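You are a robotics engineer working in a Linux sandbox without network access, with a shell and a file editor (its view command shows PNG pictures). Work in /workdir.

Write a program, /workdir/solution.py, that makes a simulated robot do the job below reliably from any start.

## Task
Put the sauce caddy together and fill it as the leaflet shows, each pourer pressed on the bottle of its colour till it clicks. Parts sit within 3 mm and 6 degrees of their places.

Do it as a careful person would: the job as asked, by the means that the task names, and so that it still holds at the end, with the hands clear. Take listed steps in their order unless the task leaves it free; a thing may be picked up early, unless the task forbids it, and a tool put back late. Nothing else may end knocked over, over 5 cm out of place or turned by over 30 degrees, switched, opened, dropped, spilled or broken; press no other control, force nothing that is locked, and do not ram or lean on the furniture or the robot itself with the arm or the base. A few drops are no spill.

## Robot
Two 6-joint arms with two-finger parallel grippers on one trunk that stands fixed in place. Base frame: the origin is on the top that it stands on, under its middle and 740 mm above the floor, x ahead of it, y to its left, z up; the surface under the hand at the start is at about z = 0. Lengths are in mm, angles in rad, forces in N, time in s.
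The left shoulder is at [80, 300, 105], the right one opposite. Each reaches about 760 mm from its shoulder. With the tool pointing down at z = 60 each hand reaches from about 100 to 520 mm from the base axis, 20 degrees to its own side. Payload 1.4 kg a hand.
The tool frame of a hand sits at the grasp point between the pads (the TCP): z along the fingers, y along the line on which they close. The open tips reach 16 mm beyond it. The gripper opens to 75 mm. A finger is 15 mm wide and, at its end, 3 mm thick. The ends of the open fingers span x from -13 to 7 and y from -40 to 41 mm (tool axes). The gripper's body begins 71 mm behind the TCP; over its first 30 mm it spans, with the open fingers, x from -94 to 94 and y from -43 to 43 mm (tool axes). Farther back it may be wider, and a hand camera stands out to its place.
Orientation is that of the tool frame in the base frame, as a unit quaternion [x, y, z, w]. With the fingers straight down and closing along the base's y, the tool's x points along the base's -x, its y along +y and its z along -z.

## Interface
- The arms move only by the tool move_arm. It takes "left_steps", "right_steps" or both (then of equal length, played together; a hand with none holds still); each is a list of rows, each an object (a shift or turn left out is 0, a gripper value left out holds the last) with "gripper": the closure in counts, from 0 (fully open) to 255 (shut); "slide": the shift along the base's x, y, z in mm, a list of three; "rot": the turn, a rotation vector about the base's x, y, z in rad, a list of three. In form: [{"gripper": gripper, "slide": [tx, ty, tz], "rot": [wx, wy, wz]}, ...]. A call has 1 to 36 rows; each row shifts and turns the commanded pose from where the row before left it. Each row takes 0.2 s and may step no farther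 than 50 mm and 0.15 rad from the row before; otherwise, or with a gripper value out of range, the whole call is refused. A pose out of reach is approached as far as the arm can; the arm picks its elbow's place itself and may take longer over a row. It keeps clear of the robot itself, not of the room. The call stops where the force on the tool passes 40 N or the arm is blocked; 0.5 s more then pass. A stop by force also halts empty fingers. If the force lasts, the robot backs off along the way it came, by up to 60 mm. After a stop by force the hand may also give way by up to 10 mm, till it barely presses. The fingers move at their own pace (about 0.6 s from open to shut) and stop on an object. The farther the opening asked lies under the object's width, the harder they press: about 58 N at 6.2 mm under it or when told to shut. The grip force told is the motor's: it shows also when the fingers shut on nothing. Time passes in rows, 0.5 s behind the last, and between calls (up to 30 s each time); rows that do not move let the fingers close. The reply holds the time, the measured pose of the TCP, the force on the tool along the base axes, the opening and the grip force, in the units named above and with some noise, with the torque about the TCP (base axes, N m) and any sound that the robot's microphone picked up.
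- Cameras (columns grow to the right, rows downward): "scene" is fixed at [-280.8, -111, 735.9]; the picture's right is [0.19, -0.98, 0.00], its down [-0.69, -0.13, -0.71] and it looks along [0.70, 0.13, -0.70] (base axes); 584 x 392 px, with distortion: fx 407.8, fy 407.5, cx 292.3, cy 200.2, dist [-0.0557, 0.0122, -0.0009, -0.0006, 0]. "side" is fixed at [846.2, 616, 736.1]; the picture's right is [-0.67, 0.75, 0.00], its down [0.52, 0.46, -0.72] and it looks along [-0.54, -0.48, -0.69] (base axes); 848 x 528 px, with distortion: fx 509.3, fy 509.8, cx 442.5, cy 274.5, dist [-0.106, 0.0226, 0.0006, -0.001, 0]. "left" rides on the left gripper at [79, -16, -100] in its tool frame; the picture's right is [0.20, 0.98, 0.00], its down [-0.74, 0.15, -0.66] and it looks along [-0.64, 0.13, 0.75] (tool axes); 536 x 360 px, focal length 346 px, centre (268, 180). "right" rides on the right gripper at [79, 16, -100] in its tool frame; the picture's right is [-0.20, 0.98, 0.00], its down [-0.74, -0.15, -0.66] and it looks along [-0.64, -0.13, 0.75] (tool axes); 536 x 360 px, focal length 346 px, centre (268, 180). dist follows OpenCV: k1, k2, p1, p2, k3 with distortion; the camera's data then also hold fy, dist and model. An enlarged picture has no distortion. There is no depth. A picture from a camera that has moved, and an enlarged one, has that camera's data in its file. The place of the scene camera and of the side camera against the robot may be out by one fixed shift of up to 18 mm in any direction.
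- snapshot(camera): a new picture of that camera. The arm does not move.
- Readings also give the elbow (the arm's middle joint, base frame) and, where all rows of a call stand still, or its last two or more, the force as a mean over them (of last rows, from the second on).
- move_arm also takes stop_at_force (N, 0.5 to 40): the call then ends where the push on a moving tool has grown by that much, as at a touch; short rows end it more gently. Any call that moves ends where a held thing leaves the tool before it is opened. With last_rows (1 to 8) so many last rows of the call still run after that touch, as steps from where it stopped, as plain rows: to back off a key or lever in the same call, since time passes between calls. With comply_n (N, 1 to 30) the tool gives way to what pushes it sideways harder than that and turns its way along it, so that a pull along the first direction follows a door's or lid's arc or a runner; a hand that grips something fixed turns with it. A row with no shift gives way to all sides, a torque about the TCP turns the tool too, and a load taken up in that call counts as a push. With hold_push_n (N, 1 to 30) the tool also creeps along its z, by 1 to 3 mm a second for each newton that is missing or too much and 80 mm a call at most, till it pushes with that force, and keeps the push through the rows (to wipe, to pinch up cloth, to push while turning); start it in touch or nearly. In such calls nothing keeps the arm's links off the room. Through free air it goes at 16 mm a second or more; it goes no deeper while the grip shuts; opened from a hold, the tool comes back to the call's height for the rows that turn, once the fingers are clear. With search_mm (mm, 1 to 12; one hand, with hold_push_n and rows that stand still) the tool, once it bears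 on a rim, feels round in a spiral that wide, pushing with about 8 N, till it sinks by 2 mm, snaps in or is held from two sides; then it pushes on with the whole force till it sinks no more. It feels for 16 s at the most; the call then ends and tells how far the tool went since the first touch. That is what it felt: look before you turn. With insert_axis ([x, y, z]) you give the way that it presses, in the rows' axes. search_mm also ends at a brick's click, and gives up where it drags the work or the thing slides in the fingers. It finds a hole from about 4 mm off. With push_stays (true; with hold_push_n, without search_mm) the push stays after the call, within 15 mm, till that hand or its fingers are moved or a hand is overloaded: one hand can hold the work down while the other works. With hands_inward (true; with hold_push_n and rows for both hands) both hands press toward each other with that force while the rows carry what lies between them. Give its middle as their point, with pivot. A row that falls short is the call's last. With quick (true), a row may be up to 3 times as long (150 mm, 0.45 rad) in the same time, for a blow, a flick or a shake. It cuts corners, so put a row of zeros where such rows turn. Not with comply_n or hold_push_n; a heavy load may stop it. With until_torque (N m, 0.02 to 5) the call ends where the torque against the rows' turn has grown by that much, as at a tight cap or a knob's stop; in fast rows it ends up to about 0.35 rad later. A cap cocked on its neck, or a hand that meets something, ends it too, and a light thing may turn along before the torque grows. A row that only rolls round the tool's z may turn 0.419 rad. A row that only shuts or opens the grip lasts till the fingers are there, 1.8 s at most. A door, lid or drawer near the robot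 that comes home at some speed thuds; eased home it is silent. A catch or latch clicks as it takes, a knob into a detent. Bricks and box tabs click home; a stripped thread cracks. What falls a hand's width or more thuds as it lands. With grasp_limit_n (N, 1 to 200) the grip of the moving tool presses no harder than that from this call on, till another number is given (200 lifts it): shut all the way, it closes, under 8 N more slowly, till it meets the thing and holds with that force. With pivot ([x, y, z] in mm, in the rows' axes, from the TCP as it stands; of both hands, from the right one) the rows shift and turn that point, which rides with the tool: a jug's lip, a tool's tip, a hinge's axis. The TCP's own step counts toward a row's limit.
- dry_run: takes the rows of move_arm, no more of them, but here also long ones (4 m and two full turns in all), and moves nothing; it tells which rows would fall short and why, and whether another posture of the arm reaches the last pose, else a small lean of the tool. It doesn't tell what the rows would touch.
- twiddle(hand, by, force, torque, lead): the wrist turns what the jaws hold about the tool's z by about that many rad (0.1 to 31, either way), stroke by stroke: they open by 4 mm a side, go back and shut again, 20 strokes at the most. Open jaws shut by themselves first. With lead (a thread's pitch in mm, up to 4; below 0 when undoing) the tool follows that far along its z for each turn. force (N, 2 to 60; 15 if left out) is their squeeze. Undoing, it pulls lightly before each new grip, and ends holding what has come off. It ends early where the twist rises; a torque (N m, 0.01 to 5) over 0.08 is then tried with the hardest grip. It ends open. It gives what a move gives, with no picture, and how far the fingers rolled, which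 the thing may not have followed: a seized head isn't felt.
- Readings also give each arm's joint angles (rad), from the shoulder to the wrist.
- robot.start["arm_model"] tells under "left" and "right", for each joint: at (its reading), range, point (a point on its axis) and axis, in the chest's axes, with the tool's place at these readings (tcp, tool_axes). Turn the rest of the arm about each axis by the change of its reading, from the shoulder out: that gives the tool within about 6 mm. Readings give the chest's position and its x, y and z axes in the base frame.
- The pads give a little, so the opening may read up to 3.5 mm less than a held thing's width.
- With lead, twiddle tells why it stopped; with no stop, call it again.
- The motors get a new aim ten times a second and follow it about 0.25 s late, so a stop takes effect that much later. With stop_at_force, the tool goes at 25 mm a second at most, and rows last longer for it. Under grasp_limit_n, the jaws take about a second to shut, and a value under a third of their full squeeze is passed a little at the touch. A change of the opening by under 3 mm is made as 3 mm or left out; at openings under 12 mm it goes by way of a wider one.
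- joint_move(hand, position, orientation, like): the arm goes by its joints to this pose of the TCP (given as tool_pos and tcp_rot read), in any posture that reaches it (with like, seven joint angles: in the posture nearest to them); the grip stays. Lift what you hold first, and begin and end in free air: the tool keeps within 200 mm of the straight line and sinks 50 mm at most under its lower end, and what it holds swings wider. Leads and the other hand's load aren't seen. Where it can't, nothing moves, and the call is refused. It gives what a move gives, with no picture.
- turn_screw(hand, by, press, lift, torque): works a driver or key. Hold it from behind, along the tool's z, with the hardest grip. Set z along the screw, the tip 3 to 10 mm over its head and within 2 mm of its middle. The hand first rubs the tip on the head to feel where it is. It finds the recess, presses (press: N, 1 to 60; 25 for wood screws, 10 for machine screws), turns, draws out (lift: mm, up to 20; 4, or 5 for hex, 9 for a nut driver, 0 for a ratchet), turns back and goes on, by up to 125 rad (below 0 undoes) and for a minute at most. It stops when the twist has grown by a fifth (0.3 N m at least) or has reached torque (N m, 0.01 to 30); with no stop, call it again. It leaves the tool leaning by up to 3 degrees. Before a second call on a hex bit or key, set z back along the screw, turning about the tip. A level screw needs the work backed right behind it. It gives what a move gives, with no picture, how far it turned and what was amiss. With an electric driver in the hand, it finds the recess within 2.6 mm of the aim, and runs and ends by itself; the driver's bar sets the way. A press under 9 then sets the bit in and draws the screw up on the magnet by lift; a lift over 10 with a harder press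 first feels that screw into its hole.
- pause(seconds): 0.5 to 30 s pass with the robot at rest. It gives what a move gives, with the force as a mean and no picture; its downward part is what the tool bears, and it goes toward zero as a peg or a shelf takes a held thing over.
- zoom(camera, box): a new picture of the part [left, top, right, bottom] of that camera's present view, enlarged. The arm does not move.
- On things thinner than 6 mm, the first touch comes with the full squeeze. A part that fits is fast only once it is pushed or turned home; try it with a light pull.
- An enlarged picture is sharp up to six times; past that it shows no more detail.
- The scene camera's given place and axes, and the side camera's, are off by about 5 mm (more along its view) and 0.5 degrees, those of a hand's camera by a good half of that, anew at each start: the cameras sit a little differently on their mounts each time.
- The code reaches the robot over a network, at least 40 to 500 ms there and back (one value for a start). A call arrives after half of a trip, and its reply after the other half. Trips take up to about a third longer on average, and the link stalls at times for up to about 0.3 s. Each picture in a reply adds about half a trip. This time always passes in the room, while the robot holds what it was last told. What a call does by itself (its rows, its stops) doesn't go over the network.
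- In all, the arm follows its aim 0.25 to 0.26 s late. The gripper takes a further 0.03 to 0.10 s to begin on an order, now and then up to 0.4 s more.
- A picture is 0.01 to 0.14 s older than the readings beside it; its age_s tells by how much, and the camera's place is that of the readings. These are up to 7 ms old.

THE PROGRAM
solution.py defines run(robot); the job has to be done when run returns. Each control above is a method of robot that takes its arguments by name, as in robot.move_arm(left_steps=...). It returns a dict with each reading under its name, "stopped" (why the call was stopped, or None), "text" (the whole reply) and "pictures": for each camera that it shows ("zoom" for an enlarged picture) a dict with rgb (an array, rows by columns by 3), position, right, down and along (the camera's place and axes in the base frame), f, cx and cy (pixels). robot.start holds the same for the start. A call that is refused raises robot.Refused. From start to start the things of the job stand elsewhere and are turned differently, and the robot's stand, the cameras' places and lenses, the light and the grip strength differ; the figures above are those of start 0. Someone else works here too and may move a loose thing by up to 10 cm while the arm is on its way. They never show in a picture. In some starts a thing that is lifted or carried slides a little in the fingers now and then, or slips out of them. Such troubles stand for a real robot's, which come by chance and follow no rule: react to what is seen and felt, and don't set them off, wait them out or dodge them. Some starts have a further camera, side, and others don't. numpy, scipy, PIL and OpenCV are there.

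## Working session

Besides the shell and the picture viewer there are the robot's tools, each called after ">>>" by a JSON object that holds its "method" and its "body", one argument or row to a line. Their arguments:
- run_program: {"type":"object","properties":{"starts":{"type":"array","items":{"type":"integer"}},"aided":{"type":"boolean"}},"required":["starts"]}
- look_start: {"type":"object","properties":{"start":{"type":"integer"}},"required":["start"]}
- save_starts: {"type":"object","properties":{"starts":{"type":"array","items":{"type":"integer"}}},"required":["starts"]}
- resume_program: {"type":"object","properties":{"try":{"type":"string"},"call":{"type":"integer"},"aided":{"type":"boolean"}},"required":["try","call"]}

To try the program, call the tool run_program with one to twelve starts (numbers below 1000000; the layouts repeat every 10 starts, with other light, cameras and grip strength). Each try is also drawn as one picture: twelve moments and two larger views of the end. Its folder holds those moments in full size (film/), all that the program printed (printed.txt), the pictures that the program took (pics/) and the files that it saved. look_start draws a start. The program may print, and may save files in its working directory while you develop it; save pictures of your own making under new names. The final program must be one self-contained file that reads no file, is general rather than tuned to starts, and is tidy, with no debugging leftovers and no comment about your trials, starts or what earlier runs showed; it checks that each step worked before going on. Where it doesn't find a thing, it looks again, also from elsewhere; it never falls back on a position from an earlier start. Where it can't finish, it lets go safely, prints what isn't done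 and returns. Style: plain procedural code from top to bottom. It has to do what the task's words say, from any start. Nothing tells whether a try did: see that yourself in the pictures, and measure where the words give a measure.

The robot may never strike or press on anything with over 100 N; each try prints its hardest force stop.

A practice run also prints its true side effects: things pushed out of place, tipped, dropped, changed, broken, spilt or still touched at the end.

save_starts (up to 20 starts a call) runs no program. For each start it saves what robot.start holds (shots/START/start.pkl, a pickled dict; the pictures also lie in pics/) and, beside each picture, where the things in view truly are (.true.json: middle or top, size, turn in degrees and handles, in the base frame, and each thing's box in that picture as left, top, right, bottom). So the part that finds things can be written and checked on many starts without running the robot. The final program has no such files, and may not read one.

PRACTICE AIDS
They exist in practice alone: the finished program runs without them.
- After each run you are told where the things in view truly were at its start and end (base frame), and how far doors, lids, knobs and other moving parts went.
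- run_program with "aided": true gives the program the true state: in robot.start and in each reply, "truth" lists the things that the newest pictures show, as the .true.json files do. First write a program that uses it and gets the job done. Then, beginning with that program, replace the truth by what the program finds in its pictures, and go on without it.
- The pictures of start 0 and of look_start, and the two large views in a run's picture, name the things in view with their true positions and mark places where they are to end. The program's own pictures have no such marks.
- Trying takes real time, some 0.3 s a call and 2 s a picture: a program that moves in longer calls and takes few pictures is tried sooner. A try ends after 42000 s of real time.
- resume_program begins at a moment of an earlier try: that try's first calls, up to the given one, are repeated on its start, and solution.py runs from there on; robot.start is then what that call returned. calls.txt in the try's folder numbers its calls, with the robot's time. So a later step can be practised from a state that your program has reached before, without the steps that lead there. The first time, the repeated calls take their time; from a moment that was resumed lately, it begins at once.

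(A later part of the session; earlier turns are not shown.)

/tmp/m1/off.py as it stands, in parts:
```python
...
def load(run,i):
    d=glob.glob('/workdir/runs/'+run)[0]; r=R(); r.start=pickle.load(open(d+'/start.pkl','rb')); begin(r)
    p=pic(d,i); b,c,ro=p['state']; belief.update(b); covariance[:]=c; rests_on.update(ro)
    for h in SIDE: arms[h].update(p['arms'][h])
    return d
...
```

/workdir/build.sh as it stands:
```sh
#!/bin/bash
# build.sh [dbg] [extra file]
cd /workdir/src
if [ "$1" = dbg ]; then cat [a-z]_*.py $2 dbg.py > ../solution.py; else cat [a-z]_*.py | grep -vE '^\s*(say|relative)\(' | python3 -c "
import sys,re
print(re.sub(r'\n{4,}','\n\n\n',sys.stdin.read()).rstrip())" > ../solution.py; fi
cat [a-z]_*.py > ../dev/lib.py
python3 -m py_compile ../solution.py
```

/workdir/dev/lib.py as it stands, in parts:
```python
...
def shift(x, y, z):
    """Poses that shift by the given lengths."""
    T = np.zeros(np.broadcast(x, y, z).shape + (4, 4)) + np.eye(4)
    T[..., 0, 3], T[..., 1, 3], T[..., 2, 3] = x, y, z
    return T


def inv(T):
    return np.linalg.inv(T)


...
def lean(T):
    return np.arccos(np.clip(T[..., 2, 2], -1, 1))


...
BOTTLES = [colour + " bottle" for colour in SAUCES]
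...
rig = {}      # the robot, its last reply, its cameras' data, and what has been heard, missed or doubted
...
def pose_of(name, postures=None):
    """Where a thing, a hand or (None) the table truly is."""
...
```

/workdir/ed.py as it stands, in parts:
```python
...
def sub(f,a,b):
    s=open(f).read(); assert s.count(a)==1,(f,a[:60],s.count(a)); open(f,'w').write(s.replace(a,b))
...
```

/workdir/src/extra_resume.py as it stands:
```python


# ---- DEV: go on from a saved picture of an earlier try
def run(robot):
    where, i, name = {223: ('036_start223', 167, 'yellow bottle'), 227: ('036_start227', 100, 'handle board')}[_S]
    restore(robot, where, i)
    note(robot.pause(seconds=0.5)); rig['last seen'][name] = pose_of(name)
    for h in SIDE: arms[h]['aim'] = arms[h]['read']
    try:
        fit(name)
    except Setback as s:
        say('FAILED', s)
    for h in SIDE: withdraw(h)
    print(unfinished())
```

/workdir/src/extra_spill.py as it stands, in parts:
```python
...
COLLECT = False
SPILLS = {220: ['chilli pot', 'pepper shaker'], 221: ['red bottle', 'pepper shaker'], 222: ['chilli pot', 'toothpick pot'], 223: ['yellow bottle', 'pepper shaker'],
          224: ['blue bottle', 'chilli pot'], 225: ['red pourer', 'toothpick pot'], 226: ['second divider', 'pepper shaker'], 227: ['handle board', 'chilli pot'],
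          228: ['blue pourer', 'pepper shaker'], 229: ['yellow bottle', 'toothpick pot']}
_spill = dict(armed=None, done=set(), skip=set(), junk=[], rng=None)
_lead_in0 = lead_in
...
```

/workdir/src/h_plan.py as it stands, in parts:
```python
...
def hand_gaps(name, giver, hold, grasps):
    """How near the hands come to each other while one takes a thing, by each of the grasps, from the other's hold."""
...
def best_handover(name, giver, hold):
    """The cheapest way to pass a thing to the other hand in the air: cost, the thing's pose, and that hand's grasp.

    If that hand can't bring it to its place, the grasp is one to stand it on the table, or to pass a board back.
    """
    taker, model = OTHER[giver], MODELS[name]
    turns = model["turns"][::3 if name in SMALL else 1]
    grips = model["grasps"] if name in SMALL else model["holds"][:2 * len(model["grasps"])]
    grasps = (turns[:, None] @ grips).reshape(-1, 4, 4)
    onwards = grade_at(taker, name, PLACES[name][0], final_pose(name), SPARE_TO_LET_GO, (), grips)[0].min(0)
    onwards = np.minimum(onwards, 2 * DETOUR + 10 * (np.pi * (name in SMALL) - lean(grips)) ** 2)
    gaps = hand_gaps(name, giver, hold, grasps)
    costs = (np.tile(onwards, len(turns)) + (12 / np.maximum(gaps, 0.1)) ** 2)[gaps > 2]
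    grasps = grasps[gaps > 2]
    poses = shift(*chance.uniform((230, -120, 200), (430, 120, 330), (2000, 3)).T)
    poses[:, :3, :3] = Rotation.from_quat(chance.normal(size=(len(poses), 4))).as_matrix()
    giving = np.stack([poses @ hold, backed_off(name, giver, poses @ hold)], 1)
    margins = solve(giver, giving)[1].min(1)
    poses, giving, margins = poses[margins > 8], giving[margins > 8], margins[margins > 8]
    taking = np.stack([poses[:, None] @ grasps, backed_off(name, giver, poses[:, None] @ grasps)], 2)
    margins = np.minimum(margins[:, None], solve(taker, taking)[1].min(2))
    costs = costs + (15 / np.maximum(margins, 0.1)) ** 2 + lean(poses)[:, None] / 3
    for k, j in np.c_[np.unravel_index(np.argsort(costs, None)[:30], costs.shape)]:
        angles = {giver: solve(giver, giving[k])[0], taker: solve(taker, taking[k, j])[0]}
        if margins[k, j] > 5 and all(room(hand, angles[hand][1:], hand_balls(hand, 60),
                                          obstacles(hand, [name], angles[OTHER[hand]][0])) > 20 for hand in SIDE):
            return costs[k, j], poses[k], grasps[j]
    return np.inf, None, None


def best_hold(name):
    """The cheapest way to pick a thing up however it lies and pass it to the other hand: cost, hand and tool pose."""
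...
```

>>> {"method": "resume_program", "body": {
  "try": "036_start223",
  "call": 515,
  "aided": true
}}

```text
start 223: the program ran to its end; ended at 991 s after 138 calls; force stops 1, the hardest at 45 N; side effects: none; picture: runs/037_start223/film.png
truly, at the start (base frame, mm): caddy middle [437.0, 26.0, 23.0], turned -89.0 degrees; divider middle [715.0, 93.0, 25.0], turned 166.0 degrees; divider middle [701.0, 34.0, 25.0], turned 166.0 degrees; handle board middle [686.0, -24.0, 80.0], turned 166.0 degrees; soy bottle middle [306.0, -21.0, 52.0], turned 30.0 degrees; vinegar bottle middle [316.0, 73.0, 52.0], turned 111.0 degrees; oil bottle middle [211.0, -113.0, 52.0], turned -89.0 degrees; chilli pot middle [384.0, 201.0, 39.0], turned -35.0 degrees; pepper shaker middle [232.0, 119.0, 39.0], turned -113.0 degrees; toothpick pot middle [21.0, -151.0, 35.0], turned -124.0 degrees; red pourer middle [1.0, 92.0, 15.0], turned -65.0 degrees; blue pourer middle [160.0, 131.0, 15.0], turned 91.0 degrees; yellow pourer middle [185.0, 4.0, 15.0], turned -152.0 degrees; leaflet middle [354.0, -351.0, 133.0], turned -174.0 degrees; divider holder middle [701.0, 34.0, 9.0], turned 166.0 degrees
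truly, at the end (base frame, mm): caddy middle [347.0, -47.0, 23.0], turned -145.0 degrees; divider middle [372.0, -30.0, 26.0], turned 125.0 degrees; divider middle [323.0, -63.0, 26.0], turned 125.0 degrees; handle board middle [348.0, -47.0, 81.0], turned -145.0 degrees; soy bottle middle [411.0, -38.0, 58.0], turned 5.0 degrees; vinegar bottle middle [362.0, -72.0, 58.0], turned 99.0 degrees; oil bottle middle [314.0, -104.0, 58.0], turned 1.0 degrees; chilli pot middle [393.0, 272.0, 39.0], turned -29.0 degrees; pepper shaker middle [208.0, 249.0, 39.0], turned -82.0 degrees; toothpick pot middle [21.0, -151.0, 35.0], turned -124.0 degrees; red pourer middle [1.0, 92.0, 15.0], turned -65.0 degrees; blue pourer middle [150.0, -103.0, 15.0], turned 61.0 degrees; yellow pourer middle [185.0, 4.0, 15.0], turned -152.0 degrees; leaflet middle [354.0, -351.0, 133.0], turned -174.0 degrees
['red pourer', 'blue pourer', 'yellow pourer', 'chilli pot', 'pepper shaker', 'toothpick pot']
```

>>> {"method": "resume_program", "body": {
  "try": "036_start227",
  "call": 226,
  "aided": true
}}

```text
start 227: the program ran to its end; ended at 502 s after 132 calls; force stops 0; side effects: none; picture: runs/038_start227/film.png
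truly, at the start (base frame, mm): caddy middle [401.0, -17.0, 23.0], turned 173.0 degrees; divider middle [725.0, 81.0, 25.0], turned 173.0 degrees; divider middle [717.0, 22.0, 25.0], turned 173.0 degrees; handle board middle [710.0, -38.0, 80.0], turned 173.0 degrees; soy bottle middle [575.0, -59.0, 52.0], turned -152.0 degrees; vinegar bottle middle [-64.0, -125.0, 52.0], turned -42.0 degrees; oil bottle middle [348.0, 111.0, 52.0], turned 15.0 degrees; chilli pot middle [181.0, -169.0, 39.0], turned -90.0 degrees; pepper shaker middle [117.0, -83.0, 39.0], turned -52.0 degrees; toothpick pot middle [204.0, 13.0, 35.0], turned -160.0 degrees; red pourer middle [53.0, 99.0, 15.0], turned 154.0 degrees; blue pourer middle [371.0, -143.0, 15.0], turned -154.0 degrees; yellow pourer middle [357.0, 223.0, 15.0], turned -7.0 degrees; leaflet middle [428.0, -353.0, 133.0], turned 178.0 degrees; divider holder middle [717.0, 22.0, 9.0], turned 173.0 degrees
truly, at the end (base frame, mm): caddy middle [399.0, -15.0, 23.0], turned 173.0 degrees; divider middle [428.0, -19.0, 26.0], turned 83.0 degrees; divider middle [370.0, -12.0, 26.0], turned 83.0 degrees; handle board middle [400.0, -16.0, 81.0], turned -7.0 degrees; soy bottle middle [283.0, -185.0, 52.0], turned 167.0 degrees; vinegar bottle middle [-64.0, -125.0, 52.0], turned -42.0 degrees; oil bottle middle [348.0, 111.0, 52.0], turned 15.0 degrees; chilli pot middle [181.0, -169.0, 39.0], turned -90.0 degrees; pepper shaker middle [117.0, -83.0, 39.0], turned -52.0 degrees; toothpick pot middle [204.0, 13.0, 35.0], turned -160.0 degrees; red pourer middle [53.0, 99.0, 15.0], turned 154.0 degrees; blue pourer middle [371.0, -143.0, 15.0], turned -154.0 degrees; yellow pourer middle [357.0, 223.0, 15.0], turned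 -7.0 degrees; leaflet middle [428.0, -353.0, 133.0], turned 178.0 degrees
['red bottle', 'blue bottle', 'yellow bottle', 'red pourer', 'blue pourer', 'yellow pourer', 'chilli pot', 'pepper shaker', 'toothpick pot']
```

```bash
cd /workdir; cp solution_031.py solution.py; for r in 037_start223 038_start227; do echo == $r; grep -E "SETBACK|JUMP|FAILED|plan |limit|left the|gripped|guess|placed|SCORE|Error" runs/$r/dbg.txt | grep -v KEY | sed 's/  */ /g' | cut -c1-175 | head -24; done
```

```text
== 037_start223
 771 plan hold yellow bottle right cost 16.2 instead of inf
 788 gripped yellow bottle width 19.2 force 36.2
 791 JUMP blue bottle [-7. -6. -2.] on caddy at [362.0, -72.0, 58.0] tilt 0
 791 plan handover yellow bottle right cost 41.4 tilts 75 60 [286.8 -7.2 204.8] [2.4]
 813 gripped yellow bottle width 42.6 force 33.2
 818 JUMP yellow bottle [ -63.7 42.5 -227.2] on left at [209.0, 47.0, 22.0] tilt 90
 820 STOPPED stopped in row 1 (left hand): the held thing left the tool; the commanded pose is now the measured one
 823 JUMP yellow bottle [ 2.5 29.5 -48.1] on left at [209.0, 47.0, 22.0] tilt 90
 823 STOPPED stopped in row 11 (right hand): the force on the tool passed its limit at 45 N (the readings are from after the stop) (hand on the other arm); the commanded pose 
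 828 JUMP yellow bottle [-0.5 -4.3 10. ] on left at [209.0, 47.0, 22.0] tilt 90
 831 JUMP yellow bottle [105.2 73.9 209.7] on left at [209.0, 47.0, 22.0] tilt 90
 832 SETBACK the yellow bottle slipped out
 865 guess yellow bottle None lean 90 [247.7 11.1 22.3] 0.7951964565909034
 865 plan blue pourer left cost 0.5 tilt 0
 874 JUMP yellow bottle [ -43.6 -143.3 56.9] on None at [209.0, 47.0, 22.0] tilt 90
 888 gripped blue pourer width 27.8 force 54.4
 902 placed blue pourer bel [ 1.4 -0. 0. ] lean 0.0 true [ 1.9 -2.3 0. ] tilt 0 0
 902 plan yellow bottle left cost 2.7 tilt 50
 917 gripped yellow bottle width 42.9 force 32.7
 937 placed yellow bottle bel [-1.3 -1.2 0. ] lean 0.0 true [-2.2 -3.2 0. ] tilt 0 0
 937 plan yellow bottle right cost 0.9 tilt 10
 960 gripped yellow bottle width 42.9 force 32.5
 984 placed yellow bottle bel [-1.5 0.2 -0.1] lean 0.1 true [-0.8 0.5 -0.1] tilt 0 0
 990 SCORE fir 0.8 sec 0.9 han 1.0 red 1.4 blu 2.1 yel 1.9 red 442.0 blu 237.2 yel 196.1 chi 261.5 pep 298.0 too 277.4
== 038_start227
 344 plan hold handle board None cost inf instead of inf
 344 plan red bottle right cost 2.0 tilt 40
 357 gripped red bottle width 42.6 force 33.3
 372 placed red bottle bel [-0.3 1. -0. ] lean 0.0 true [-0.4 0.5 0.1] tilt 0 0
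 372 plan hold handle board None cost inf instead of inf
 372 plan drag holder left cost 0.8 [] [-45. 77.9 0. -0. 0. -0. ]
 391 gripped holder width 16.5 force 56.9
 406 plan hold handle board left cost 3.8 instead of inf
 426 gripped handle board width 39.0 force 56.7
 427 plan handover handle board left cost 3.0 tilts 90 30 [293. 20.2 210.9] [21.9]
 447 gripped handle board width 5.2 force 56.7
 497 placed handle board bel [ 0.4 -0.1 0.2] lean 0.1 true [ 0.8 -1. 0. ] tilt 0 0
 502 SCORE fir 0.5 sec 0.7 han 1.4 red 217.0 blu 466.5 yel 148.6 red 439.2 blu 140.9 yel 278.5 chi 331.0 pep 301.8 too 140.4
```

```bash
cd /workdir; cat > e_tmp.py <<'E'
from ed import *
sub('h_plan.py','''    grasps = (turns[:, None] @ grips).reshape(-1, 4, 4)
    onwards =''','''    if name in BOTTLES:  # lower down, clear of a hand at the neck
        grips = np.concatenate([grips, shift(0, 0, -24) @ grips])
    grasps = (turns[:, None] @ grips).reshape(-1, 4, 4)
    onwards =''')
sub('h_plan.py','''** 2)[gaps > 2]
    grasps = grasps[gaps > 2]''','''** 2)[gaps > 6]
    grasps = grasps[gaps > 6]''')
E
python3 e_tmp.py; ./build.sh dbg extra_resume.py; grep -h "plan handover" runs/02[7-9]*/dbg.txt runs/03*/dbg.txt | sed 's/  */ /g' | awk '{print $4,$5,$8,$NF}' | sort | tr '\n' ';'; echo; cd dev; cat > t80.py <<'E'
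from off import *
lib.say=lambda *a:None
load('036_start223',167); rig['unknown']=[]; n='yellow bottle'
c,h,t=best_hold(n); hold=inv(pose_of(n))@t; print(c,h,hold[:3,3])
for k in range(3):
    c,p,g=best_handover(n,h,hold); print(c,g[:3,3],180-np.degrees(lean(g)),hand_gaps(n,h,hold,g[None]))
E
python3 t80.py
```

```text
blue bottle 1.4 [36.9];blue bottle 1.9 [19.];chilli pot 1.6 [17.3];chilli pot 5.9 [38.5];chilli pot 6.4 [24.3];first divider 1.7 [26.];handle board 3.0 [21.9];pepper shaker 11.1 [5.8];pepper shaker 6.0 [36.];pepper shaker 6.4 [13.6];red bottle 1.3 [24.6];red pourer 6.5 [8.6];second divider 1.6 [23.3];second divider 11.9 [13.7];second divider 5.8 [25.1];second divider 6.0 [7.4];toothpick pot 1.7 [31.9];toothpick pot 6.1 [19.];yellow bottle 41.4 [2.4];yellow pourer 4.0 [9.9];
12.490540344893557 right [-2.51  1.45 94.22]
9.97023528202438 [ 0.  0. 40.] 29.99999999999997 [12.45]
9.509125368956584 [ 0.  0. 40.] 29.99999999999997 [12.45]
9.548265442815095 [ 0.  0. 40.] 29.99999999999997 [12.45]
```

```bash
cd /workdir; sed -i 's/\[gaps > 6\]/[gaps > 5]/' src/h_plan.py; grep -c "gaps > 5" src/h_plan.py; ./build.sh dbg extra_resume.py
```

```text
2
```

>>> {"method": "resume_program", "body": {
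  "try": "036_start223",
  "call": 515,
  "aided": true
}}

```text
start 223: the program ran to its end; ended at 904 s after 95 calls; force stops 0; side effects: none; picture: runs/039_start223/film.png
truly, at the start (base frame, mm): caddy middle [437.0, 26.0, 23.0], turned -89.0 degrees; divider middle [715.0, 93.0, 25.0], turned 166.0 degrees; divider middle [701.0, 34.0, 25.0], turned 166.0 degrees; handle board middle [686.0, -24.0, 80.0], turned 166.0 degrees; soy bottle middle [306.0, -21.0, 52.0], turned 30.0 degrees; vinegar bottle middle [316.0, 73.0, 52.0], turned 111.0 degrees; oil bottle middle [211.0, -113.0, 52.0], turned -89.0 degrees; chilli pot middle [384.0, 201.0, 39.0], turned -35.0 degrees; pepper shaker middle [232.0, 119.0, 39.0], turned -113.0 degrees; toothpick pot middle [21.0, -151.0, 35.0], turned -124.0 degrees; red pourer middle [1.0, 92.0, 15.0], turned -65.0 degrees; blue pourer middle [160.0, 131.0, 15.0], turned 91.0 degrees; yellow pourer middle [185.0, 4.0, 15.0], turned -152.0 degrees; leaflet middle [354.0, -351.0, 133.0], turned -174.0 degrees; divider holder middle [701.0, 34.0, 9.0], turned 166.0 degrees
truly, at the end (base frame, mm): caddy middle [347.0, -47.0, 23.0], turned -145.0 degrees; divider middle [372.0, -30.0, 26.0], turned 125.0 degrees; divider middle [323.0, -63.0, 26.0], turned 125.0 degrees; handle board middle [348.0, -47.0, 81.0], turned -145.0 degrees; soy bottle middle [411.0, -38.0, 58.0], turned 5.0 degrees; vinegar bottle middle [362.0, -72.0, 58.0], turned 98.0 degrees; oil bottle middle [314.0, -105.0, 58.0], turned -102.0 degrees; chilli pot middle [393.0, 272.0, 39.0], turned -29.0 degrees; pepper shaker middle [208.0, 249.0, 39.0], turned -82.0 degrees; toothpick pot middle [21.0, -151.0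, 35.0], turned -124.0 degrees; red pourer middle [1.0, 92.0, 15.0], turned -65.0 degrees; blue pourer middle [160.0, 131.0, 15.0], turned 91.0 degrees; yellow pourer middle [185.0, 4.0, 15.0], turned -152.0 degrees; leaflet middle [354.0, -351.0, 133.0], turned -174.0 degrees
['red pourer', 'blue pourer', 'yellow pourer', 'chilli pot', 'pepper shaker', 'toothpick pot']
```

```bash
cd /workdir; python3 - <<'E'
s=open('src/extra_spill.py').read()
a=s.index('SPILLS = '); b=s.index('_spill = dict')
s=s[:a]+'''SPILLS = {250: ['first divider', 'chilli pot'], 251: ['second divider', 'pepper shaker']}
'''+s[b:]
open('src/extra_spill.py','w').write(s)
E
./build.sh; python3 dev/lint.py; cp solution.py solution_040.py; rm -rf src_040; cp -r src src_040; ./build.sh dbg extra_spill.py
```

```text
unused top {'run'}
2568 lines; long: []
```

>>> {"method": "run_program", "body": {
  "starts": [240,241,242,243,244,245,246,247,248,249,250,251],
  "aided": true
}}

```text
start 240: the program ran to its end; ended at 1050 s after 737 calls; force stops 0; side effects: none; picture: runs/040_start240/film.png
truly, at the start (base frame, mm): caddy middle [515.0, 100.0, 23.0], turned 48.0 degrees; divider middle [514.0, 443.0, 25.0], turned -157.0 degrees; divider middle [537.0, 388.0, 25.0], turned -157.0 degrees; handle board middle [560.0, 333.0, 80.0], turned -157.0 degrees; soy bottle middle [426.0, -61.0, 52.0], turned 59.0 degrees; vinegar bottle middle [196.0, -35.0, 52.0], turned 80.0 degrees; oil bottle middle [136.0, -142.0, 52.0], turned -58.0 degrees; chilli pot middle [23.0, 153.0, 39.0], turned -118.0 degrees; pepper shaker middle [165.0, 55.0, 39.0], turned -43.0 degrees; toothpick pot middle [301.0, 27.0, 35.0], turned -32.0 degrees; red pourer middle [290.0,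 288.0, 15.0], turned -61.0 degrees; blue pourer middle [153.0, 206.0, 15.0], turned -45.0 degrees; yellow pourer middle [342.0, -16.0, 15.0], turned -40.0 degrees; divider holder middle [537.0, 388.0, 9.0], turned -157.0 degrees; leaflet middle [610.0, -106.0, 133.0], turned -135.0 degrees
truly, at the end (base frame, mm): caddy middle [380.0, 189.0, 23.0], turned 27.0 degrees; divider middle [354.0, 176.0, 26.0], turned 117.0 degrees; divider middle [406.0, 203.0, 26.0], turned 117.0 degrees; handle board middle [381.0, 190.0, 81.0], turned -153.0 degrees; soy bottle middle [314.0, 190.0, 58.0], turned 76.0 degrees; vinegar bottle middle [367.0, 214.0, 58.0], turned 137.0 degrees; oil bottle middle [417.0, 243.0, 58.0], turned 10.0 degrees; chilli pot middle [340.0, 136.0, 45.0], turned -53.0 degrees; pepper shaker middle [394.0, 163.0, 45.0], turned -15.0 degrees; toothpick pot middle [446.0, 189.0, 41.0], turned 5.0 degrees; red pourer middle [314.0, 190.0, 112.0], turned -94.0 degrees; blue pourer middle [367.0, 214.0, 112.0], turned 12.0 degrees; yellow pourer middle [417.0, 243.0, 112.0], turned 37.0 degrees
The caddy is put together and filled.

start 241: the program ran to its end; ended at 1238 s after 802 calls; force stops 0; side effects: none; picture: runs/040_start241/film.png
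truly, at the start (base frame, mm): caddy middle [453.0, -60.0, 23.0], turned 30.0 degrees; divider middle [747.0, -49.0, 25.0], turned 166.0 degrees; divider middle [732.0, -108.0, 25.0], turned 166.0 degrees; handle board middle [717.0, -166.0, 80.0], turned 166.0 degrees; soy bottle middle [89.0, -8.0, 52.0], turned -177.0 degrees; vinegar bottle middle [249.0, 49.0, 52.0], turned -118.0 degrees; oil bottle middle [201.0, -106.0, 52.0], turned -159.0 degrees; chilli pot middle [273.0, -204.0, 39.0], turned -128.0 degrees; pepper shaker middle [365.0, 96.0, 39.0], turned 12.0 degrees; toothpick pot middle [71.0, -101.0, 35.0], turned -26.0 degrees; red pourer middle [272.0, 159.0, 15.0], turned 152.0 degrees; blue pourer middle [544.0, 77.0, 15.0], turned 118.0 degrees; yellow pourer middle [272.0, -36.0, 15.0], turned 123.0 degrees; leaflet middle [514.0, -360.0, 133.0], turned -178.0 degrees; divider holder middle [732.0, -108.0, 9.0], turned 166.0 degrees
truly, at the end (base frame, mm): caddy middle [345.0, -104.0, 23.0], turned 1.0 degrees; divider middle [315.0, -104.0, 26.0], turned -89.0 degrees; divider middle [374.0, -103.0, 26.0], turned -89.0 degrees; handle board middle [345.0, -104.0, 81.0], turned -179.0 degrees; soy bottle middle [286.0, -76.0, 58.0], turned -6.0 degrees; vinegar bottle middle [344.0, -76.0, 58.0], turned -116.0 degrees; oil bottle middle [403.0, -73.0, 58.0], turned -179.0 degrees; chilli pot middle [286.0, -135.0, 45.0], turned -116.0 degrees; pepper shaker middle [346.0, -133.0, 45.0], turned 127.0 degrees; toothpick pot middle [405.0, -131.0, 41.0], turned -115.0 degrees; red pourer middle [286.0, -76.0, 112.0], turned 123.0 degrees; blue pourer middle [344.0, -76.0, 112.0], turned 79.0 degrees; yellow pourer middle [403.0, -73.0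, 112.0], turned 63.0 degrees
The caddy is put together and filled.

start 242: the program ran to its end; ended at 1171 s after 832 calls; force stops 0; side effects: none; picture: runs/040_start242/film.png
truly, at the start (base frame, mm): caddy middle [334.0, 119.0, 23.0], turned 121.0 degrees; divider middle [508.0, 488.0, 25.0], turned -153.0 degrees; divider middle [535.0, 435.0, 25.0], turned -153.0 degrees; handle board middle [562.0, 381.0, 80.0], turned -153.0 degrees; soy bottle middle [436.0, 13.0, 52.0], turned 124.0 degrees; vinegar bottle middle [53.0, -70.0, 52.0], turned -40.0 degrees; oil bottle middle [455.0, 277.0, 52.0], turned 172.0 degrees; chilli pot middle [246.0, 28.0, 39.0], turned 139.0 degrees; pepper shaker middle [178.0, -92.0, 39.0], turned 116.0 degrees; toothpick pot middle [255.0, 328.0, 35.0], turned 64.0 degrees; red pourer middle [158.0, -10.0, 15.0], turned -81.0 degrees; blue pourer middle [348.0, 323.0, 15.0], turned 151.0 degrees; yellow pourer middle [351.0, -93.0, 15.0], turned 53.0 degrees; leaflet middle [567.0, -70.0, 133.0], turned -137.0 degrees; divider holder middle [535.0, 435.0, 9.0], turned -153.0 degrees
truly, at the end (base frame, mm): caddy middle [335.0, 120.0, 23.0], turned 121.0 degrees; divider middle [350.0, 95.0, 26.0], turned -149.0 degrees; divider middle [320.0, 145.0, 26.0], turned -149.0 degrees; handle board middle [334.0, 120.0, 81.0], turned 121.0 degrees; soy bottle middle [341.0, 55.0, 58.0], turned 126.0 degrees; vinegar bottle middle [311.0, 104.0, 58.0], turned -169.0 degrees; oil bottle middle [280.0, 155.0, 58.0], turned 133.0 degrees; chilli pot middle [389.0, 85.0, 45.0], turned 177.0 degrees; pepper shaker middle [359.0, 135.0, 45.0], turned -163.0 degrees; toothpick pot middle [329.0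, 184.0, 41.0], turned 55.0 degrees; red pourer middle [341.0, 55.0, 112.0], turned -30.0 degrees; blue pourer middle [311.0, 104.0, 112.0], turned 92.0 degrees; yellow pourer middle [280.0, 155.0, 112.0], turned 93.0 degrees
The caddy is put together and filled.

start 243: the program ran to its end; ended at 1180 s after 938 calls; force stops 0; side effects: none; picture: runs/040_start243/film.png
truly, at the start (base frame, mm): caddy middle [437.0, 26.0, 23.0], turned -89.0 degrees; divider middle [715.0, 93.0, 25.0], turned 166.0 degrees; divider middle [701.0, 34.0, 25.0], turned 166.0 degrees; handle board middle [686.0, -24.0, 80.0], turned 166.0 degrees; soy bottle middle [306.0, -21.0, 52.0], turned 30.0 degrees; vinegar bottle middle [316.0, 73.0, 52.0], turned 111.0 degrees; oil bottle middle [211.0, -113.0, 52.0], turned -89.0 degrees; chilli pot middle [384.0, 201.0, 39.0], turned -35.0 degrees; pepper shaker middle [232.0, 119.0, 39.0], turned -113.0 degrees; toothpick pot middle [21.0, -151.0, 35.0], turned -124.0 degrees; red pourer middle [1.0, 92.0, 15.0], turned -65.0 degrees; blue pourer middle [160.0, 131.0, 15.0], turned 91.0 degrees; yellow pourer middle [185.0, 4.0, 15.0], turned -152.0 degrees; leaflet middle [354.0, -351.0, 133.0], turned -174.0 degrees; divider holder middle [701.0, 34.0, 9.0], turned 166.0 degrees
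truly, at the end (base frame, mm): caddy middle [370.0, -119.0, 23.0], turned -149.0 degrees; divider middle [395.0, -104.0, 26.0], turned 121.0 degrees; divider middle [345.0, -135.0, 26.0], turned 121.0 degrees; handle board middle [370.0, -119.0, 81.0], turned -149.0 degrees; soy bottle middle [435.0, -115.0, 58.0], turned 22.0 degrees; vinegar bottle middle [384.0, -145.0, 58.0], turned 102.0 degrees; oil bottle middle [334.0, -173.0, 58.0], turned -117.0 degrees; chilli pot middle [405.0, -64.0, 45.0], turned -55.0 degrees; pepper shaker middle [353.0, -94.0, 45.0], turned -143.0 degrees; toothpick pot middle [303.0, -123.0, 41.0], turned -150.0 degrees; red pourer middle [435.0, -115.0, 112.0], turned -173.0 degrees; blue pourer middle [384.0, -145.0, 112.0], turned 30.0 degrees; yellow pourer middle [334.0, -173.0, 112.0], turned 168.0 degrees; leaflet middle [354.0, -351.0, 133.0], turned -174.0 degrees
The caddy is put together and filled.

start 244: the program ran to its end; ended at 1303 s after 908 calls; force stops 0; side effects: none; picture: runs/040_start244/film.png
truly, at the start (base frame, mm): caddy middle [404.0, -106.0, 23.0], turned 50.0 degrees; divider middle [637.0, 119.0, 25.0], turned 176.0 degrees; divider middle [633.0, 59.0, 25.0], turned 176.0 degrees; handle board middle [629.0, -1.0, 80.0], turned 176.0 degrees; soy bottle middle [28.0, 104.0, 52.0], turned -68.0 degrees; vinegar bottle middle [242.0, -210.0, 52.0], turned -19.0 degrees; oil bottle middle [213.0, -121.0, 52.0], turned -84.0 degrees; chilli pot middle [190.0, 15.0, 39.0], turned 32.0 degrees; pepper shaker middle [46.0, -101.0, 39.0], turned -23.0 degrees; toothpick pot middle [347.0, 115.0, 35.0], turned -76.0 degrees; red pourer middle [258.0, 86.0, 15.0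], turned -36.0 degrees; blue pourer middle [179.0, 78.0, 15.0], turned -166.0 degrees; yellow pourer middle [489.0, 119.0, 15.0], turned 116.0 degrees; leaflet middle [521.0, -377.0, 133.0], turned -176.0 degrees; divider holder middle [633.0, 59.0, 9.0], turned 176.0 degrees
truly, at the end (base frame, mm): caddy middle [319.0, -105.0, 23.0], turned 86.0 degrees; divider middle [317.0, -135.0, 26.0], turned 176.0 degrees; divider middle [321.0, -75.0, 26.0], turned 176.0 degrees; handle board middle [319.0, -105.0, 81.0], turned 86.0 degrees; soy bottle middle [284.0, -161.0, 58.0], turned -142.0 degrees; vinegar bottle middle [290.0, -103.0, 58.0], turned -12.0 degrees; oil bottle middle [293.0, -44.0, 58.0], turned -86.0 degrees; chilli pot middle [344.0, -166.0, 45.0], turned -32.0 degrees; pepper shaker middle [348.0, -107.0, 45.0], turned -67.0 degrees; toothpick pot middle [353.0, -50.0, 41.0], turned -90.0 degrees; red pourer middle [284.0, -161.0, 112.0], turned -70.0 degrees; blue pourer middle [290.0, -103.0, 112.0], turned 170.0 degrees; yellow pourer middle [293.0, -44.0, 112.0], turned 93.0 degrees
The caddy is put together and filled.

start 245: the program ran to its end; ended at 1144 s after 1006 calls; force stops 0; side effects: none; picture: runs/040_start245/film.png
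truly, at the start (base frame, mm): caddy middle [428.0, 27.0, 23.0], turned -177.0 degrees; divider middle [640.0, 167.0, 25.0], turned -158.0 degrees; divider middle [662.0, 112.0, 25.0], turned -158.0 degrees; handle board middle [685.0, 56.0, 80.0], turned -158.0 degrees; soy bottle middle [289.0, -153.0, 52.0], turned -91.0 degrees; vinegar bottle middle [190.0, -256.0, 52.0], turned 95.0 degrees; oil bottle middle [201.0, -113.0, 52.0], turned 130.0 degrees; chilli pot middle [235.0, 41.0, 39.0], turned -162.0 degrees; pepper shaker middle [88.0, 87.0, 39.0], turned -136.0 degrees; toothpick pot middle [283.0, -57.0, 35.0], turned -60.0 degrees; red pourer middle [316.0, 301.0, 15.0], turned 126.0 degrees; blue pourer middle [410.0, 210.0, 15.0], turned -11.0 degrees; yellow pourer middle [204.0, -50.0, 15.0], turned 98.0 degrees; leaflet middle [567.0, -286.0, 133.0], turned -172.0 degrees; divider holder middle [662.0, 112.0, 9.0], turned -158.0 degrees
truly, at the end (base frame, mm): caddy middle [427.0, 28.0, 23.0], turned -177.0 degrees; divider middle [456.0, 29.0, 26.0], turned 93.0 degrees; divider middle [397.0, 26.0, 26.0], turned 93.0 degrees; handle board middle [427.0, 27.0, 81.0], turned -177.0 degrees; soy bottle middle [486.0, 1.0, 58.0], turned -88.0 degrees; vinegar bottle middle [428.0, -2.0, 58.0], turned 99.0 degrees; oil bottle middle [370.0, -6.0, 58.0], turned 154.0 degrees; chilli pot middle [484.0, 60.0, 45.0], turned -128.0 degrees; pepper shaker middle [425.0, 58.0, 45.0], turned -83.0 degrees; toothpick pot middle [366.0, 52.0, 41.0], turned -56.0 degrees; red pourer middle [486.0, 1.0, 112.0], turned 139.0 degrees; blue pourer middle [428.0, -2.0, 112.0], turned 33.0 degrees; yellow pourer middle [370.0, -6.0, 112.0], turned 81.0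 degrees
The caddy is put together and filled.

start 246: the program ran to its end; ended at 1006 s after 880 calls; force stops 0; side effects: none; picture: runs/040_start246/film.png
truly, at the start (base frame, mm): caddy middle [455.0, 135.0, 23.0], turned 41.0 degrees; divider middle [491.0, 481.0, 25.0], turned -146.0 degrees; divider middle [525.0, 431.0, 25.0], turned -146.0 degrees; handle board middle [558.0, 381.0, 80.0], turned -146.0 degrees; soy bottle middle [146.0, 165.0, 52.0], turned -23.0 degrees; vinegar bottle middle [348.0, -230.0, 52.0], turned 59.0 degrees; oil bottle middle [172.0, -4.0, 52.0], turned 85.0 degrees; chilli pot middle [211.0, 58.0, 39.0], turned 53.0 degrees; pepper shaker middle [380.0, 323.0, 39.0], turned 126.0 degrees; toothpick pot middle [455.0, -185.0, 35.0], turned 93.0 degrees; red pourer middle [66.0, 147.0, 15.0], turned -40.0 degrees; blue pourer middle [345.0, 28.0, 15.0], turned -77.0 degrees; yellow pourer middle [420.0, -123.0, 15.0], turned 139.0 degrees; divider holder middle [525.0, 431.0, 9.0], turned -146.0 degrees; leaflet middle [689.0, -2.0, 133.0], turned -143.0 degrees
truly, at the end (base frame, mm): caddy middle [389.0, 173.0, 23.0], turned 41.0 degrees; divider middle [366.0, 154.0, 26.0], turned 131.0 degrees; divider middle [410.0, 193.0, 26.0], turned 131.0 degrees; handle board middle [389.0, 174.0, 81.0], turned -139.0 degrees; soy bottle middle [325.0, 158.0, 58.0], turned -81.0 degrees; vinegar bottle middle [368.0, 194.0, 58.0], turned 141.0 degrees; oil bottle middle [412.0, 234.0, 58.0], turned 147.0 degrees; chilli pot middle [363.0, 114.0, 45.0], turned 74.0 degrees; pepper shaker middle [408.0, 151.0, 45.0], turned 87.0 degrees; toothpick pot middle [452.0, 189.0, 41.0], turned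 -166.0 degrees; red pourer middle [325.0, 158.0, 112.0], turned 10.0 degrees; blue pourer middle [368.0, 194.0, 112.0], turned 164.0 degrees; yellow pourer middle [412.0, 234.0, 112.0], turned 131.0 degrees
The caddy is put together and filled.

start 247: the program ran to its end; ended at 1249 s after 1038 calls; force stops 0; side effects: none; picture: runs/040_start247/film.png
truly, at the start (base frame, mm): caddy middle [401.0, -17.0, 23.0], turned 173.0 degrees; divider middle [725.0, 81.0, 25.0], turned 173.0 degrees; divider middle [717.0, 22.0, 25.0], turned 173.0 degrees; handle board middle [710.0, -38.0, 80.0], turned 173.0 degrees; soy bottle middle [575.0, -59.0, 52.0], turned -152.0 degrees; vinegar bottle middle [-64.0, -125.0, 52.0], turned -42.0 degrees; oil bottle middle [348.0, 111.0, 52.0], turned 15.0 degrees; chilli pot middle [181.0, -169.0, 39.0], turned -90.0 degrees; pepper shaker middle [117.0, -83.0, 39.0], turned -52.0 degrees; toothpick pot middle [204.0, 13.0, 35.0], turned -160.0 degrees; red pourer middle [53.0, 99.0, 15.0], turned 154.0 degrees; blue pourer middle [371.0, -143.0, 15.0], turned -154.0 degrees; yellow pourer middle [357.0, 223.0, 15.0], turned -7.0 degrees; leaflet middle [428.0, -352.0, 133.0], turned 178.0 degrees; divider holder middle [717.0, 22.0, 9.0], turned 173.0 degrees; steamer lid middle [900.0, -353.0, 89.0], turned 174.0 degrees
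truly, at the end (base frame, mm): caddy middle [401.0, -15.0, 23.0], turned 173.0 degrees; divider middle [431.0, -19.0, 26.0], turned 83.0 degrees; divider middle [372.0, -12.0, 26.0], turned 83.0 degrees; handle board middle [401.0, -15.0, 81.0], turned 173.0 degrees; soy bottle middle [456.0, -52.0, 58.0], turned -91.0 degrees; vinegar bottle middle [399.0, -45.0, 58.0], turned -130.0 degrees; oil bottle middle [338.0, -37.0, 58.0], turned -13.0 degrees; chilli pot middle [463.0, 7.0, 45.0], turned -47.0 degrees; pepper shaker middle [405.0, 14.0, 45.0], turned -8.0 degrees; toothpick pot middle [346.0, 21.0, 41.0], turned -168.0 degrees; red pourer middle [456.0, -52.0, 112.0], turned 87.0 degrees; blue pourer middle [399.0, -45.0, 112.0], turned -151.0 degrees; yellow pourer middle [338.0, -37.0, 112.0], turned -54.0 degrees; leaflet middle [428.0, -352.0, 133.0], turned 178.0 degrees
The caddy is put together and filled.

start 248: the program ran to its end; ended at 901 s after 695 calls; force stops 0; side effects: none; picture: runs/040_start248/film.png
truly, at the start (base frame, mm): caddy middle [293.0, 331.0, 23.0], turned -14.0 degrees; divider middle [566.0, 444.0, 25.0], turned -139.0 degrees; divider middle [605.0, 399.0, 25.0], turned -139.0 degrees; handle board middle [645.0, 354.0, 80.0], turned -139.0 degrees; soy bottle middle [185.0, -228.0, 52.0], turned 48.0 degrees; vinegar bottle middle [400.0, -38.0, 52.0], turned -152.0 degrees; oil bottle middle [390.0, 84.0, 52.0], turned -141.0 degrees; chilli pot middle [241.0, 0.0, 39.0], turned 52.0 degrees; pepper shaker middle [446.0, 29.0, 39.0], turned 134.0 degrees; toothpick pot middle [470.0, 131.0, 35.0], turned -105.0 degrees; red pourer middle [170.0, 98.0, 15.0], turned -116.0 degrees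; blue pourer middle [345.0, -130.0, 15.0], turned 115.0 degrees; yellow pourer middle [268.0, 137.0, 15.0], turned 103.0 degrees; divider holder middle [605.0, 399.0, 9.0], turned -139.0 degrees; leaflet middle [584.0, -125.0, 133.0], turned -136.0 degrees
truly, at the end (base frame, mm): caddy middle [295.0, 331.0, 23.0], turned -14.0 degrees; divider middle [266.0, 339.0, 26.0], turned -104.0 degrees; divider middle [323.0, 324.0, 26.0], turned -104.0 degrees; handle board middle [295.0, 332.0, 81.0], turned 166.0 degrees; soy bottle middle [244.0, 375.0, 58.0], turned 74.0 degrees; vinegar bottle middle [302.0, 361.0, 58.0], turned -97.0 degrees; oil bottle middle [358.0, 345.0, 58.0], turned -86.0 degrees; chilli pot middle [230.0, 317.0, 45.0], turned 98.0 degrees; pepper shaker middle [286.0, 304.0, 45.0], turned 179.0 degrees; toothpick pot middle [343.0, 289.0, 41.0], turned -59.0 degrees; red pourer middle [244.0, 375.0, 112.0], turned -18.0 degrees; blue pourer middle [302.0, 361.0, 112.0], turned -119.0 degrees; yellow pourer middle [358.0, 345.0, 112.0], turned 149.0 degrees
The caddy is put together and filled.

start 249: the program ran to its end; ended at 1575 s after 1147 calls; force stops 0; side effects: none; picture: runs/040_start249/film.png
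truly, at the start (base frame, mm): caddy middle [360.0, 129.0, 23.0], turned -56.0 degrees; divider middle [573.0, -75.0, 25.0], turned 172.0 degrees; divider middle [564.0, -134.0, 25.0], turned 172.0 degrees; handle board middle [556.0, -194.0, 80.0], turned 172.0 degrees; soy bottle middle [247.0, -195.0, 52.0], turned -156.0 degrees; vinegar bottle middle [65.0, -136.0, 52.0], turned -40.0 degrees; oil bottle middle [261.0, -118.0, 52.0], turned 24.0 degrees; chilli pot middle [-17.0, -217.0, 39.0], turned -143.0 degrees; pepper shaker middle [161.0, -56.0, 39.0], turned -10.0 degrees; toothpick pot middle [359.0, -107.0, 35.0], turned 80.0 degrees; red pourer middle [190.0, 109.0, 15.0], turned 178.0 degrees; blue pourer middle [143.0, 215.0, 15.0], turned -14.0 degrees; yellow pourer middle [294.0, -56.0, 15.0], turned 6.0 degrees; leaflet middle [352.0, -403.0, 133.0], turned 177.0 degrees; divider holder middle [564.0, -134.0, 9.0], turned 172.0 degrees
truly, at the end (base frame, mm): caddy middle [355.0, 52.0, 23.0], turned 3.0 degrees; divider middle [325.0, 51.0, 26.0], turned -87.0 degrees; divider middle [384.0, 53.0, 26.0], turned -87.0 degrees; handle board middle [355.0, 52.0, 81.0], turned -177.0 degrees; soy bottle middle [295.0, 79.0, 58.0], turned -105.0 degrees; vinegar bottle middle [354.0, 81.0, 58.0], turned 13.0 degrees; oil bottle middle [412.0, 84.0, 58.0], turned 46.0 degrees; chilli pot middle [298.0, 21.0, 45.0], turned 13.0 degrees; pepper shaker middle [358.0, 23.0, 45.0], turned 14.0 degrees; toothpick pot middle [415.0, 25.0, 41.0], turned 91.0 degrees; red pourer middle [295.0, 79.0, 112.0], turned -169.0 degrees; blue pourer middle [354.0, 81.0, 112.0], turned 31.0 degrees; yellow pourer middle [412.0, 84.0, 112.0], turned -21.0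 degrees; leaflet middle [352.0, -403.0, 133.0], turned 177.0 degrees
The caddy is put together and filled.

start 250: the program ran to its end; ended at 2986 s after 1353 calls; force stops 0; side effects: none; picture: runs/040_start250/film.png
truly, at the start (base frame, mm): caddy middle [515.0, 100.0, 23.0], turned 48.0 degrees; divider middle [514.0, 443.0, 25.0], turned -157.0 degrees; divider middle [537.0, 388.0, 25.0], turned -157.0 degrees; handle board middle [560.0, 333.0, 80.0], turned -157.0 degrees; soy bottle middle [426.0, -61.0, 52.0], turned 59.0 degrees; vinegar bottle middle [196.0, -35.0, 52.0], turned 80.0 degrees; oil bottle middle [136.0, -142.0, 52.0], turned -58.0 degrees; chilli pot middle [23.0, 153.0, 39.0], turned -118.0 degrees; pepper shaker middle [165.0, 55.0, 39.0], turned -43.0 degrees; toothpick pot middle [301.0, 27.0, 35.0], turned -32.0 degrees; red pourer middle [290.0, 288.0, 15.0], turned -61.0 degrees; blue pourer middle [153.0, 206.0, 15.0], turned -45.0 degrees; yellow pourer middle [342.0, -16.0, 15.0], turned -40.0 degrees; divider holder middle [537.0, 388.0, 9.0], turned -157.0 degrees; leaflet middle [610.0, -106.0, 133.0], turned -135.0 degrees
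truly, at the end (base frame, mm): caddy middle [394.0, 194.0, 23.0], turned 31.0 degrees; divider middle [368.0, 179.0, 26.0], turned 121.0 degrees; divider middle [419.0, 209.0, 26.0], turned 121.0 degrees; handle board middle [394.0, 194.0, 81.0], turned -149.0 degrees; soy bottle middle [329.0, 188.0, 58.0], turned 80.0 degrees; vinegar bottle middle [378.0, 220.0, 58.0], turned 141.0 degrees; oil bottle middle [428.0, 248.0, 58.0], turned 13.0 degrees; chilli pot middle [360.0, 138.0, 45.0], turned -52.0 degrees; pepper shaker middle [409.0, 169.0, 45.0], turned -12.0 degrees; toothpick pot middle [460.0, 198.0, 41.0], turned 0.0 degrees; red pourer middle [329.0, 188.0, 112.0], turned -80.0 degrees; blue pourer middle [378.0, 220.0, 112.0], turned 6.0 degrees; yellow pourer middle [428.0, 248.0, 112.0], turned -59.0 degrees
The caddy is put together and filled.

start 251: the program ran to its end; ended at 1420 s after 1050 calls; force stops 0; side effects: none; picture: runs/040_start251/film.png
truly, at the start (base frame, mm): caddy middle [453.0, -60.0, 23.0], turned 30.0 degrees; divider middle [747.0, -49.0, 25.0], turned 166.0 degrees; divider middle [732.0, -108.0, 25.0], turned 166.0 degrees; handle board middle [717.0, -166.0, 80.0], turned 166.0 degrees; soy bottle middle [89.0, -8.0, 52.0], turned -177.0 degrees; vinegar bottle middle [249.0, 49.0, 52.0], turned -118.0 degrees; oil bottle middle [201.0, -106.0, 52.0], turned -159.0 degrees; chilli pot middle [273.0, -204.0, 39.0], turned -128.0 degrees; pepper shaker middle [365.0, 96.0, 39.0], turned 12.0 degrees; toothpick pot middle [71.0, -101.0, 35.0], turned -26.0 degrees; red pourer middle [272.0, 159.0, 15.0], turned 152.0 degrees; blue pourer middle [544.0, 77.0, 15.0], turned 118.0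 degrees; yellow pourer middle [272.0, -36.0, 15.0], turned 123.0 degrees; leaflet middle [514.0, -360.0, 133.0], turned -178.0 degrees; divider holder middle [732.0, -108.0, 9.0], turned 166.0 degrees
truly, at the end (base frame, mm): caddy middle [401.0, -15.0, 23.0], turned 16.0 degrees; divider middle [373.0, -22.0, 26.0], turned -73.0 degrees; divider middle [429.0, -6.0, 26.0], turned 106.0 degrees; handle board middle [401.0, -14.0, 81.0], turned -164.0 degrees; soy bottle middle [336.0, -3.0, 58.0], turned 2.0 degrees; vinegar bottle middle [393.0, 13.0, 58.0], turned -91.0 degrees; oil bottle middle [450.0, 29.0, 58.0], turned -142.0 degrees; chilli pot middle [353.0, -60.0, 45.0], turned -111.0 degrees; pepper shaker middle [410.0, -43.0, 45.0], turned 143.0 degrees; toothpick pot middle [467.0, -26.0, 41.0], turned -59.0 degrees; red pourer middle [336.0, -3.0, 112.0], turned 127.0 degrees; blue pourer middle [393.0, 13.0, 112.0], turned 104.0 degrees; yellow pourer middle [450.0, 29.0, 112.0], turned 149.0 degrees
The caddy is put together and filled.
```

```bash
cd /workdir; cp solution_031.py solution.py; for d in runs/040_*; do echo "${d: -3} $(grep SCORE $d/dbg.txt | cut -c11-)"; done; for d in runs/040_*; do sed -n '/< survey/,$p' $d/dbg.txt | grep -E "SETBACK|DROP|FAILED|plan (roll|handover)|limit|left the|Traceback" | sed 's/  */ /g; s/; the commanded.*//' | cut -c1-110 | awk -v s=${d: -3} '{k=$0; sub(/^ *[0-9]+ /,"",k); c[k]++; if(c[k]==1){o[++n]=$0; key[n]=k}} END{for(i=1;i<=n;i++) print s, o[i], "x" c[key[i]]}'; done
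```

```text
240  fir 0.5 sec 0.7 han 1.4 red 1.5 blu 1.3 yel 2.4 red 1.6 blu 1.4 yel 2.4 chi 0.8 pep 0.7 too 0.5
241  fir 0.7 sec 0.7 han 0.0 red 0.7 blu 1.6 yel 0.7 red 0.9 blu 1.6 yel 0.8 chi 0.7 pep 0.7 too 1.5
242  fir 0.3 sec 0.3 han 1.0 red 1.2 blu 1.5 yel 0.8 red 1.3 blu 1.6 yel 0.9 chi 1.7 pep 1.3 too 2.0
243  fir 0.3 sec 0.9 han 0.0 red 1.3 blu 1.4 yel 1.8 red 1.4 blu 1.5 yel 1.9 chi 0.8 pep 1.8 too 1.7
244  fir 0.6 sec 0.6 han 0.0 red 1.7 blu 0.4 yel 0.7 red 1.7 blu 0.7 yel 0.9 chi 0.3 pep 0.4 too 1.9
245  fir 0.7 sec 0.7 han 1.0 red 1.6 blu 0.8 yel 1.5 red 1.7 blu 0.9 yel 1.6 chi 0.7 pep 0.7 too 2.4
246  fir 0.8 sec 1.4 han 1.0 red 1.4 blu 2.1 yel 2.2 red 1.5 blu 2.1 yel 2.2 chi 2.1 pep 0.4 too 1.0
247  fir 0.8 sec 0.7 han 0.0 red 0.5 blu 1.8 yel 0.8 red 0.7 blu 1.8 yel 1.0 chi 0.2 pep 0.5 too 0.5
248  fir 0.9 sec 0.6 han 1.0 red 1.4 blu 1.4 yel 1.4 red 1.5 blu 1.5 yel 1.5 chi 0.7 pep 2.5 too 2.3
249  fir 0.8 sec 0.7 han 0.0 red 0.8 blu 0.7 yel 0.7 red 0.9 blu 0.9 yel 0.8 chi 1.6 pep 1.5 too 0.8
250  fir 0.7 sec 0.3 han 0.0 red 1.2 blu 1.1 yel 2.2 red 1.3 blu 1.2 yel 2.2 chi 1.4 pep 0.3 too 1.1
251  fir 1.2 sec 0.9 han 1.0 red 0.2 blu 0.4 yel 0.7 red 0.5 blu 0.6 yel 0.9 chi 0.7 pep 0.9 too 1.6
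241  598 STOPPED stopped in row 8 (right hand): the held thing left the tool x1
241  600 SETBACK the blue bottle slipped out x1
242  924 SETBACK the chilli pot is not where it was x1
243  964 STOPPED stopped in row 21 (right hand): the held thing left the tool x1
243  965 SETBACK the toothpick pot slipped out x1
244  941 SETBACK the yellow bottle did not stay x1
248  492 SETBACK the red pourer is not where it was x1
249  445 STOPPED stopped in row 9 (right hand): the held thing left the tool x1
249  446 SETBACK the red bottle slipped out x1
249  750 SETBACK the blue pourer is not where it was x1
249 1004 SETBACK the fingers missed the chilli pot x8
249 1379 STOPPED stopped in row 8 (right hand): the held thing left the tool x1
249 1381 SETBACK the toothpick pot slipped out x1
249 1438 plan handover toothpick pot left cost 2.3 tilts 120 40 [380.6 45.1 247.2] [26.7] x1
250  223 DROP first divider from [407.6 331.5 68.3] row 10 of 30 x1
250  223 SETBACK the first divider slipped out x1
250  885 DROP chilli pot from [341.6 112.9 76. ] row 22 of 30 x1
250  885 SETBACK the chilli pot slipped out x1
250 1209 SETBACK the chilli pot or its place was not found x5
250 2799 plan handover chilli pot left cost 5.2 tilts 120 40 [404.9 52.2 219.7] [6.3] x1
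251  336 DROP second divider from [487.6 -5.3 81.5] row 22 of 34 x1
251  336 SETBACK the second divider slipped out x1
251  394 plan handover second divider left cost 1.6 tilts 90 20 [424.2 -52.1 214. ] [24.3] x1
251 1221 DROP pepper shaker from [419.7 -40.4 59.3] row 30 of 32 x1
251 1221 SETBACK the pepper shaker slipped out x1
```

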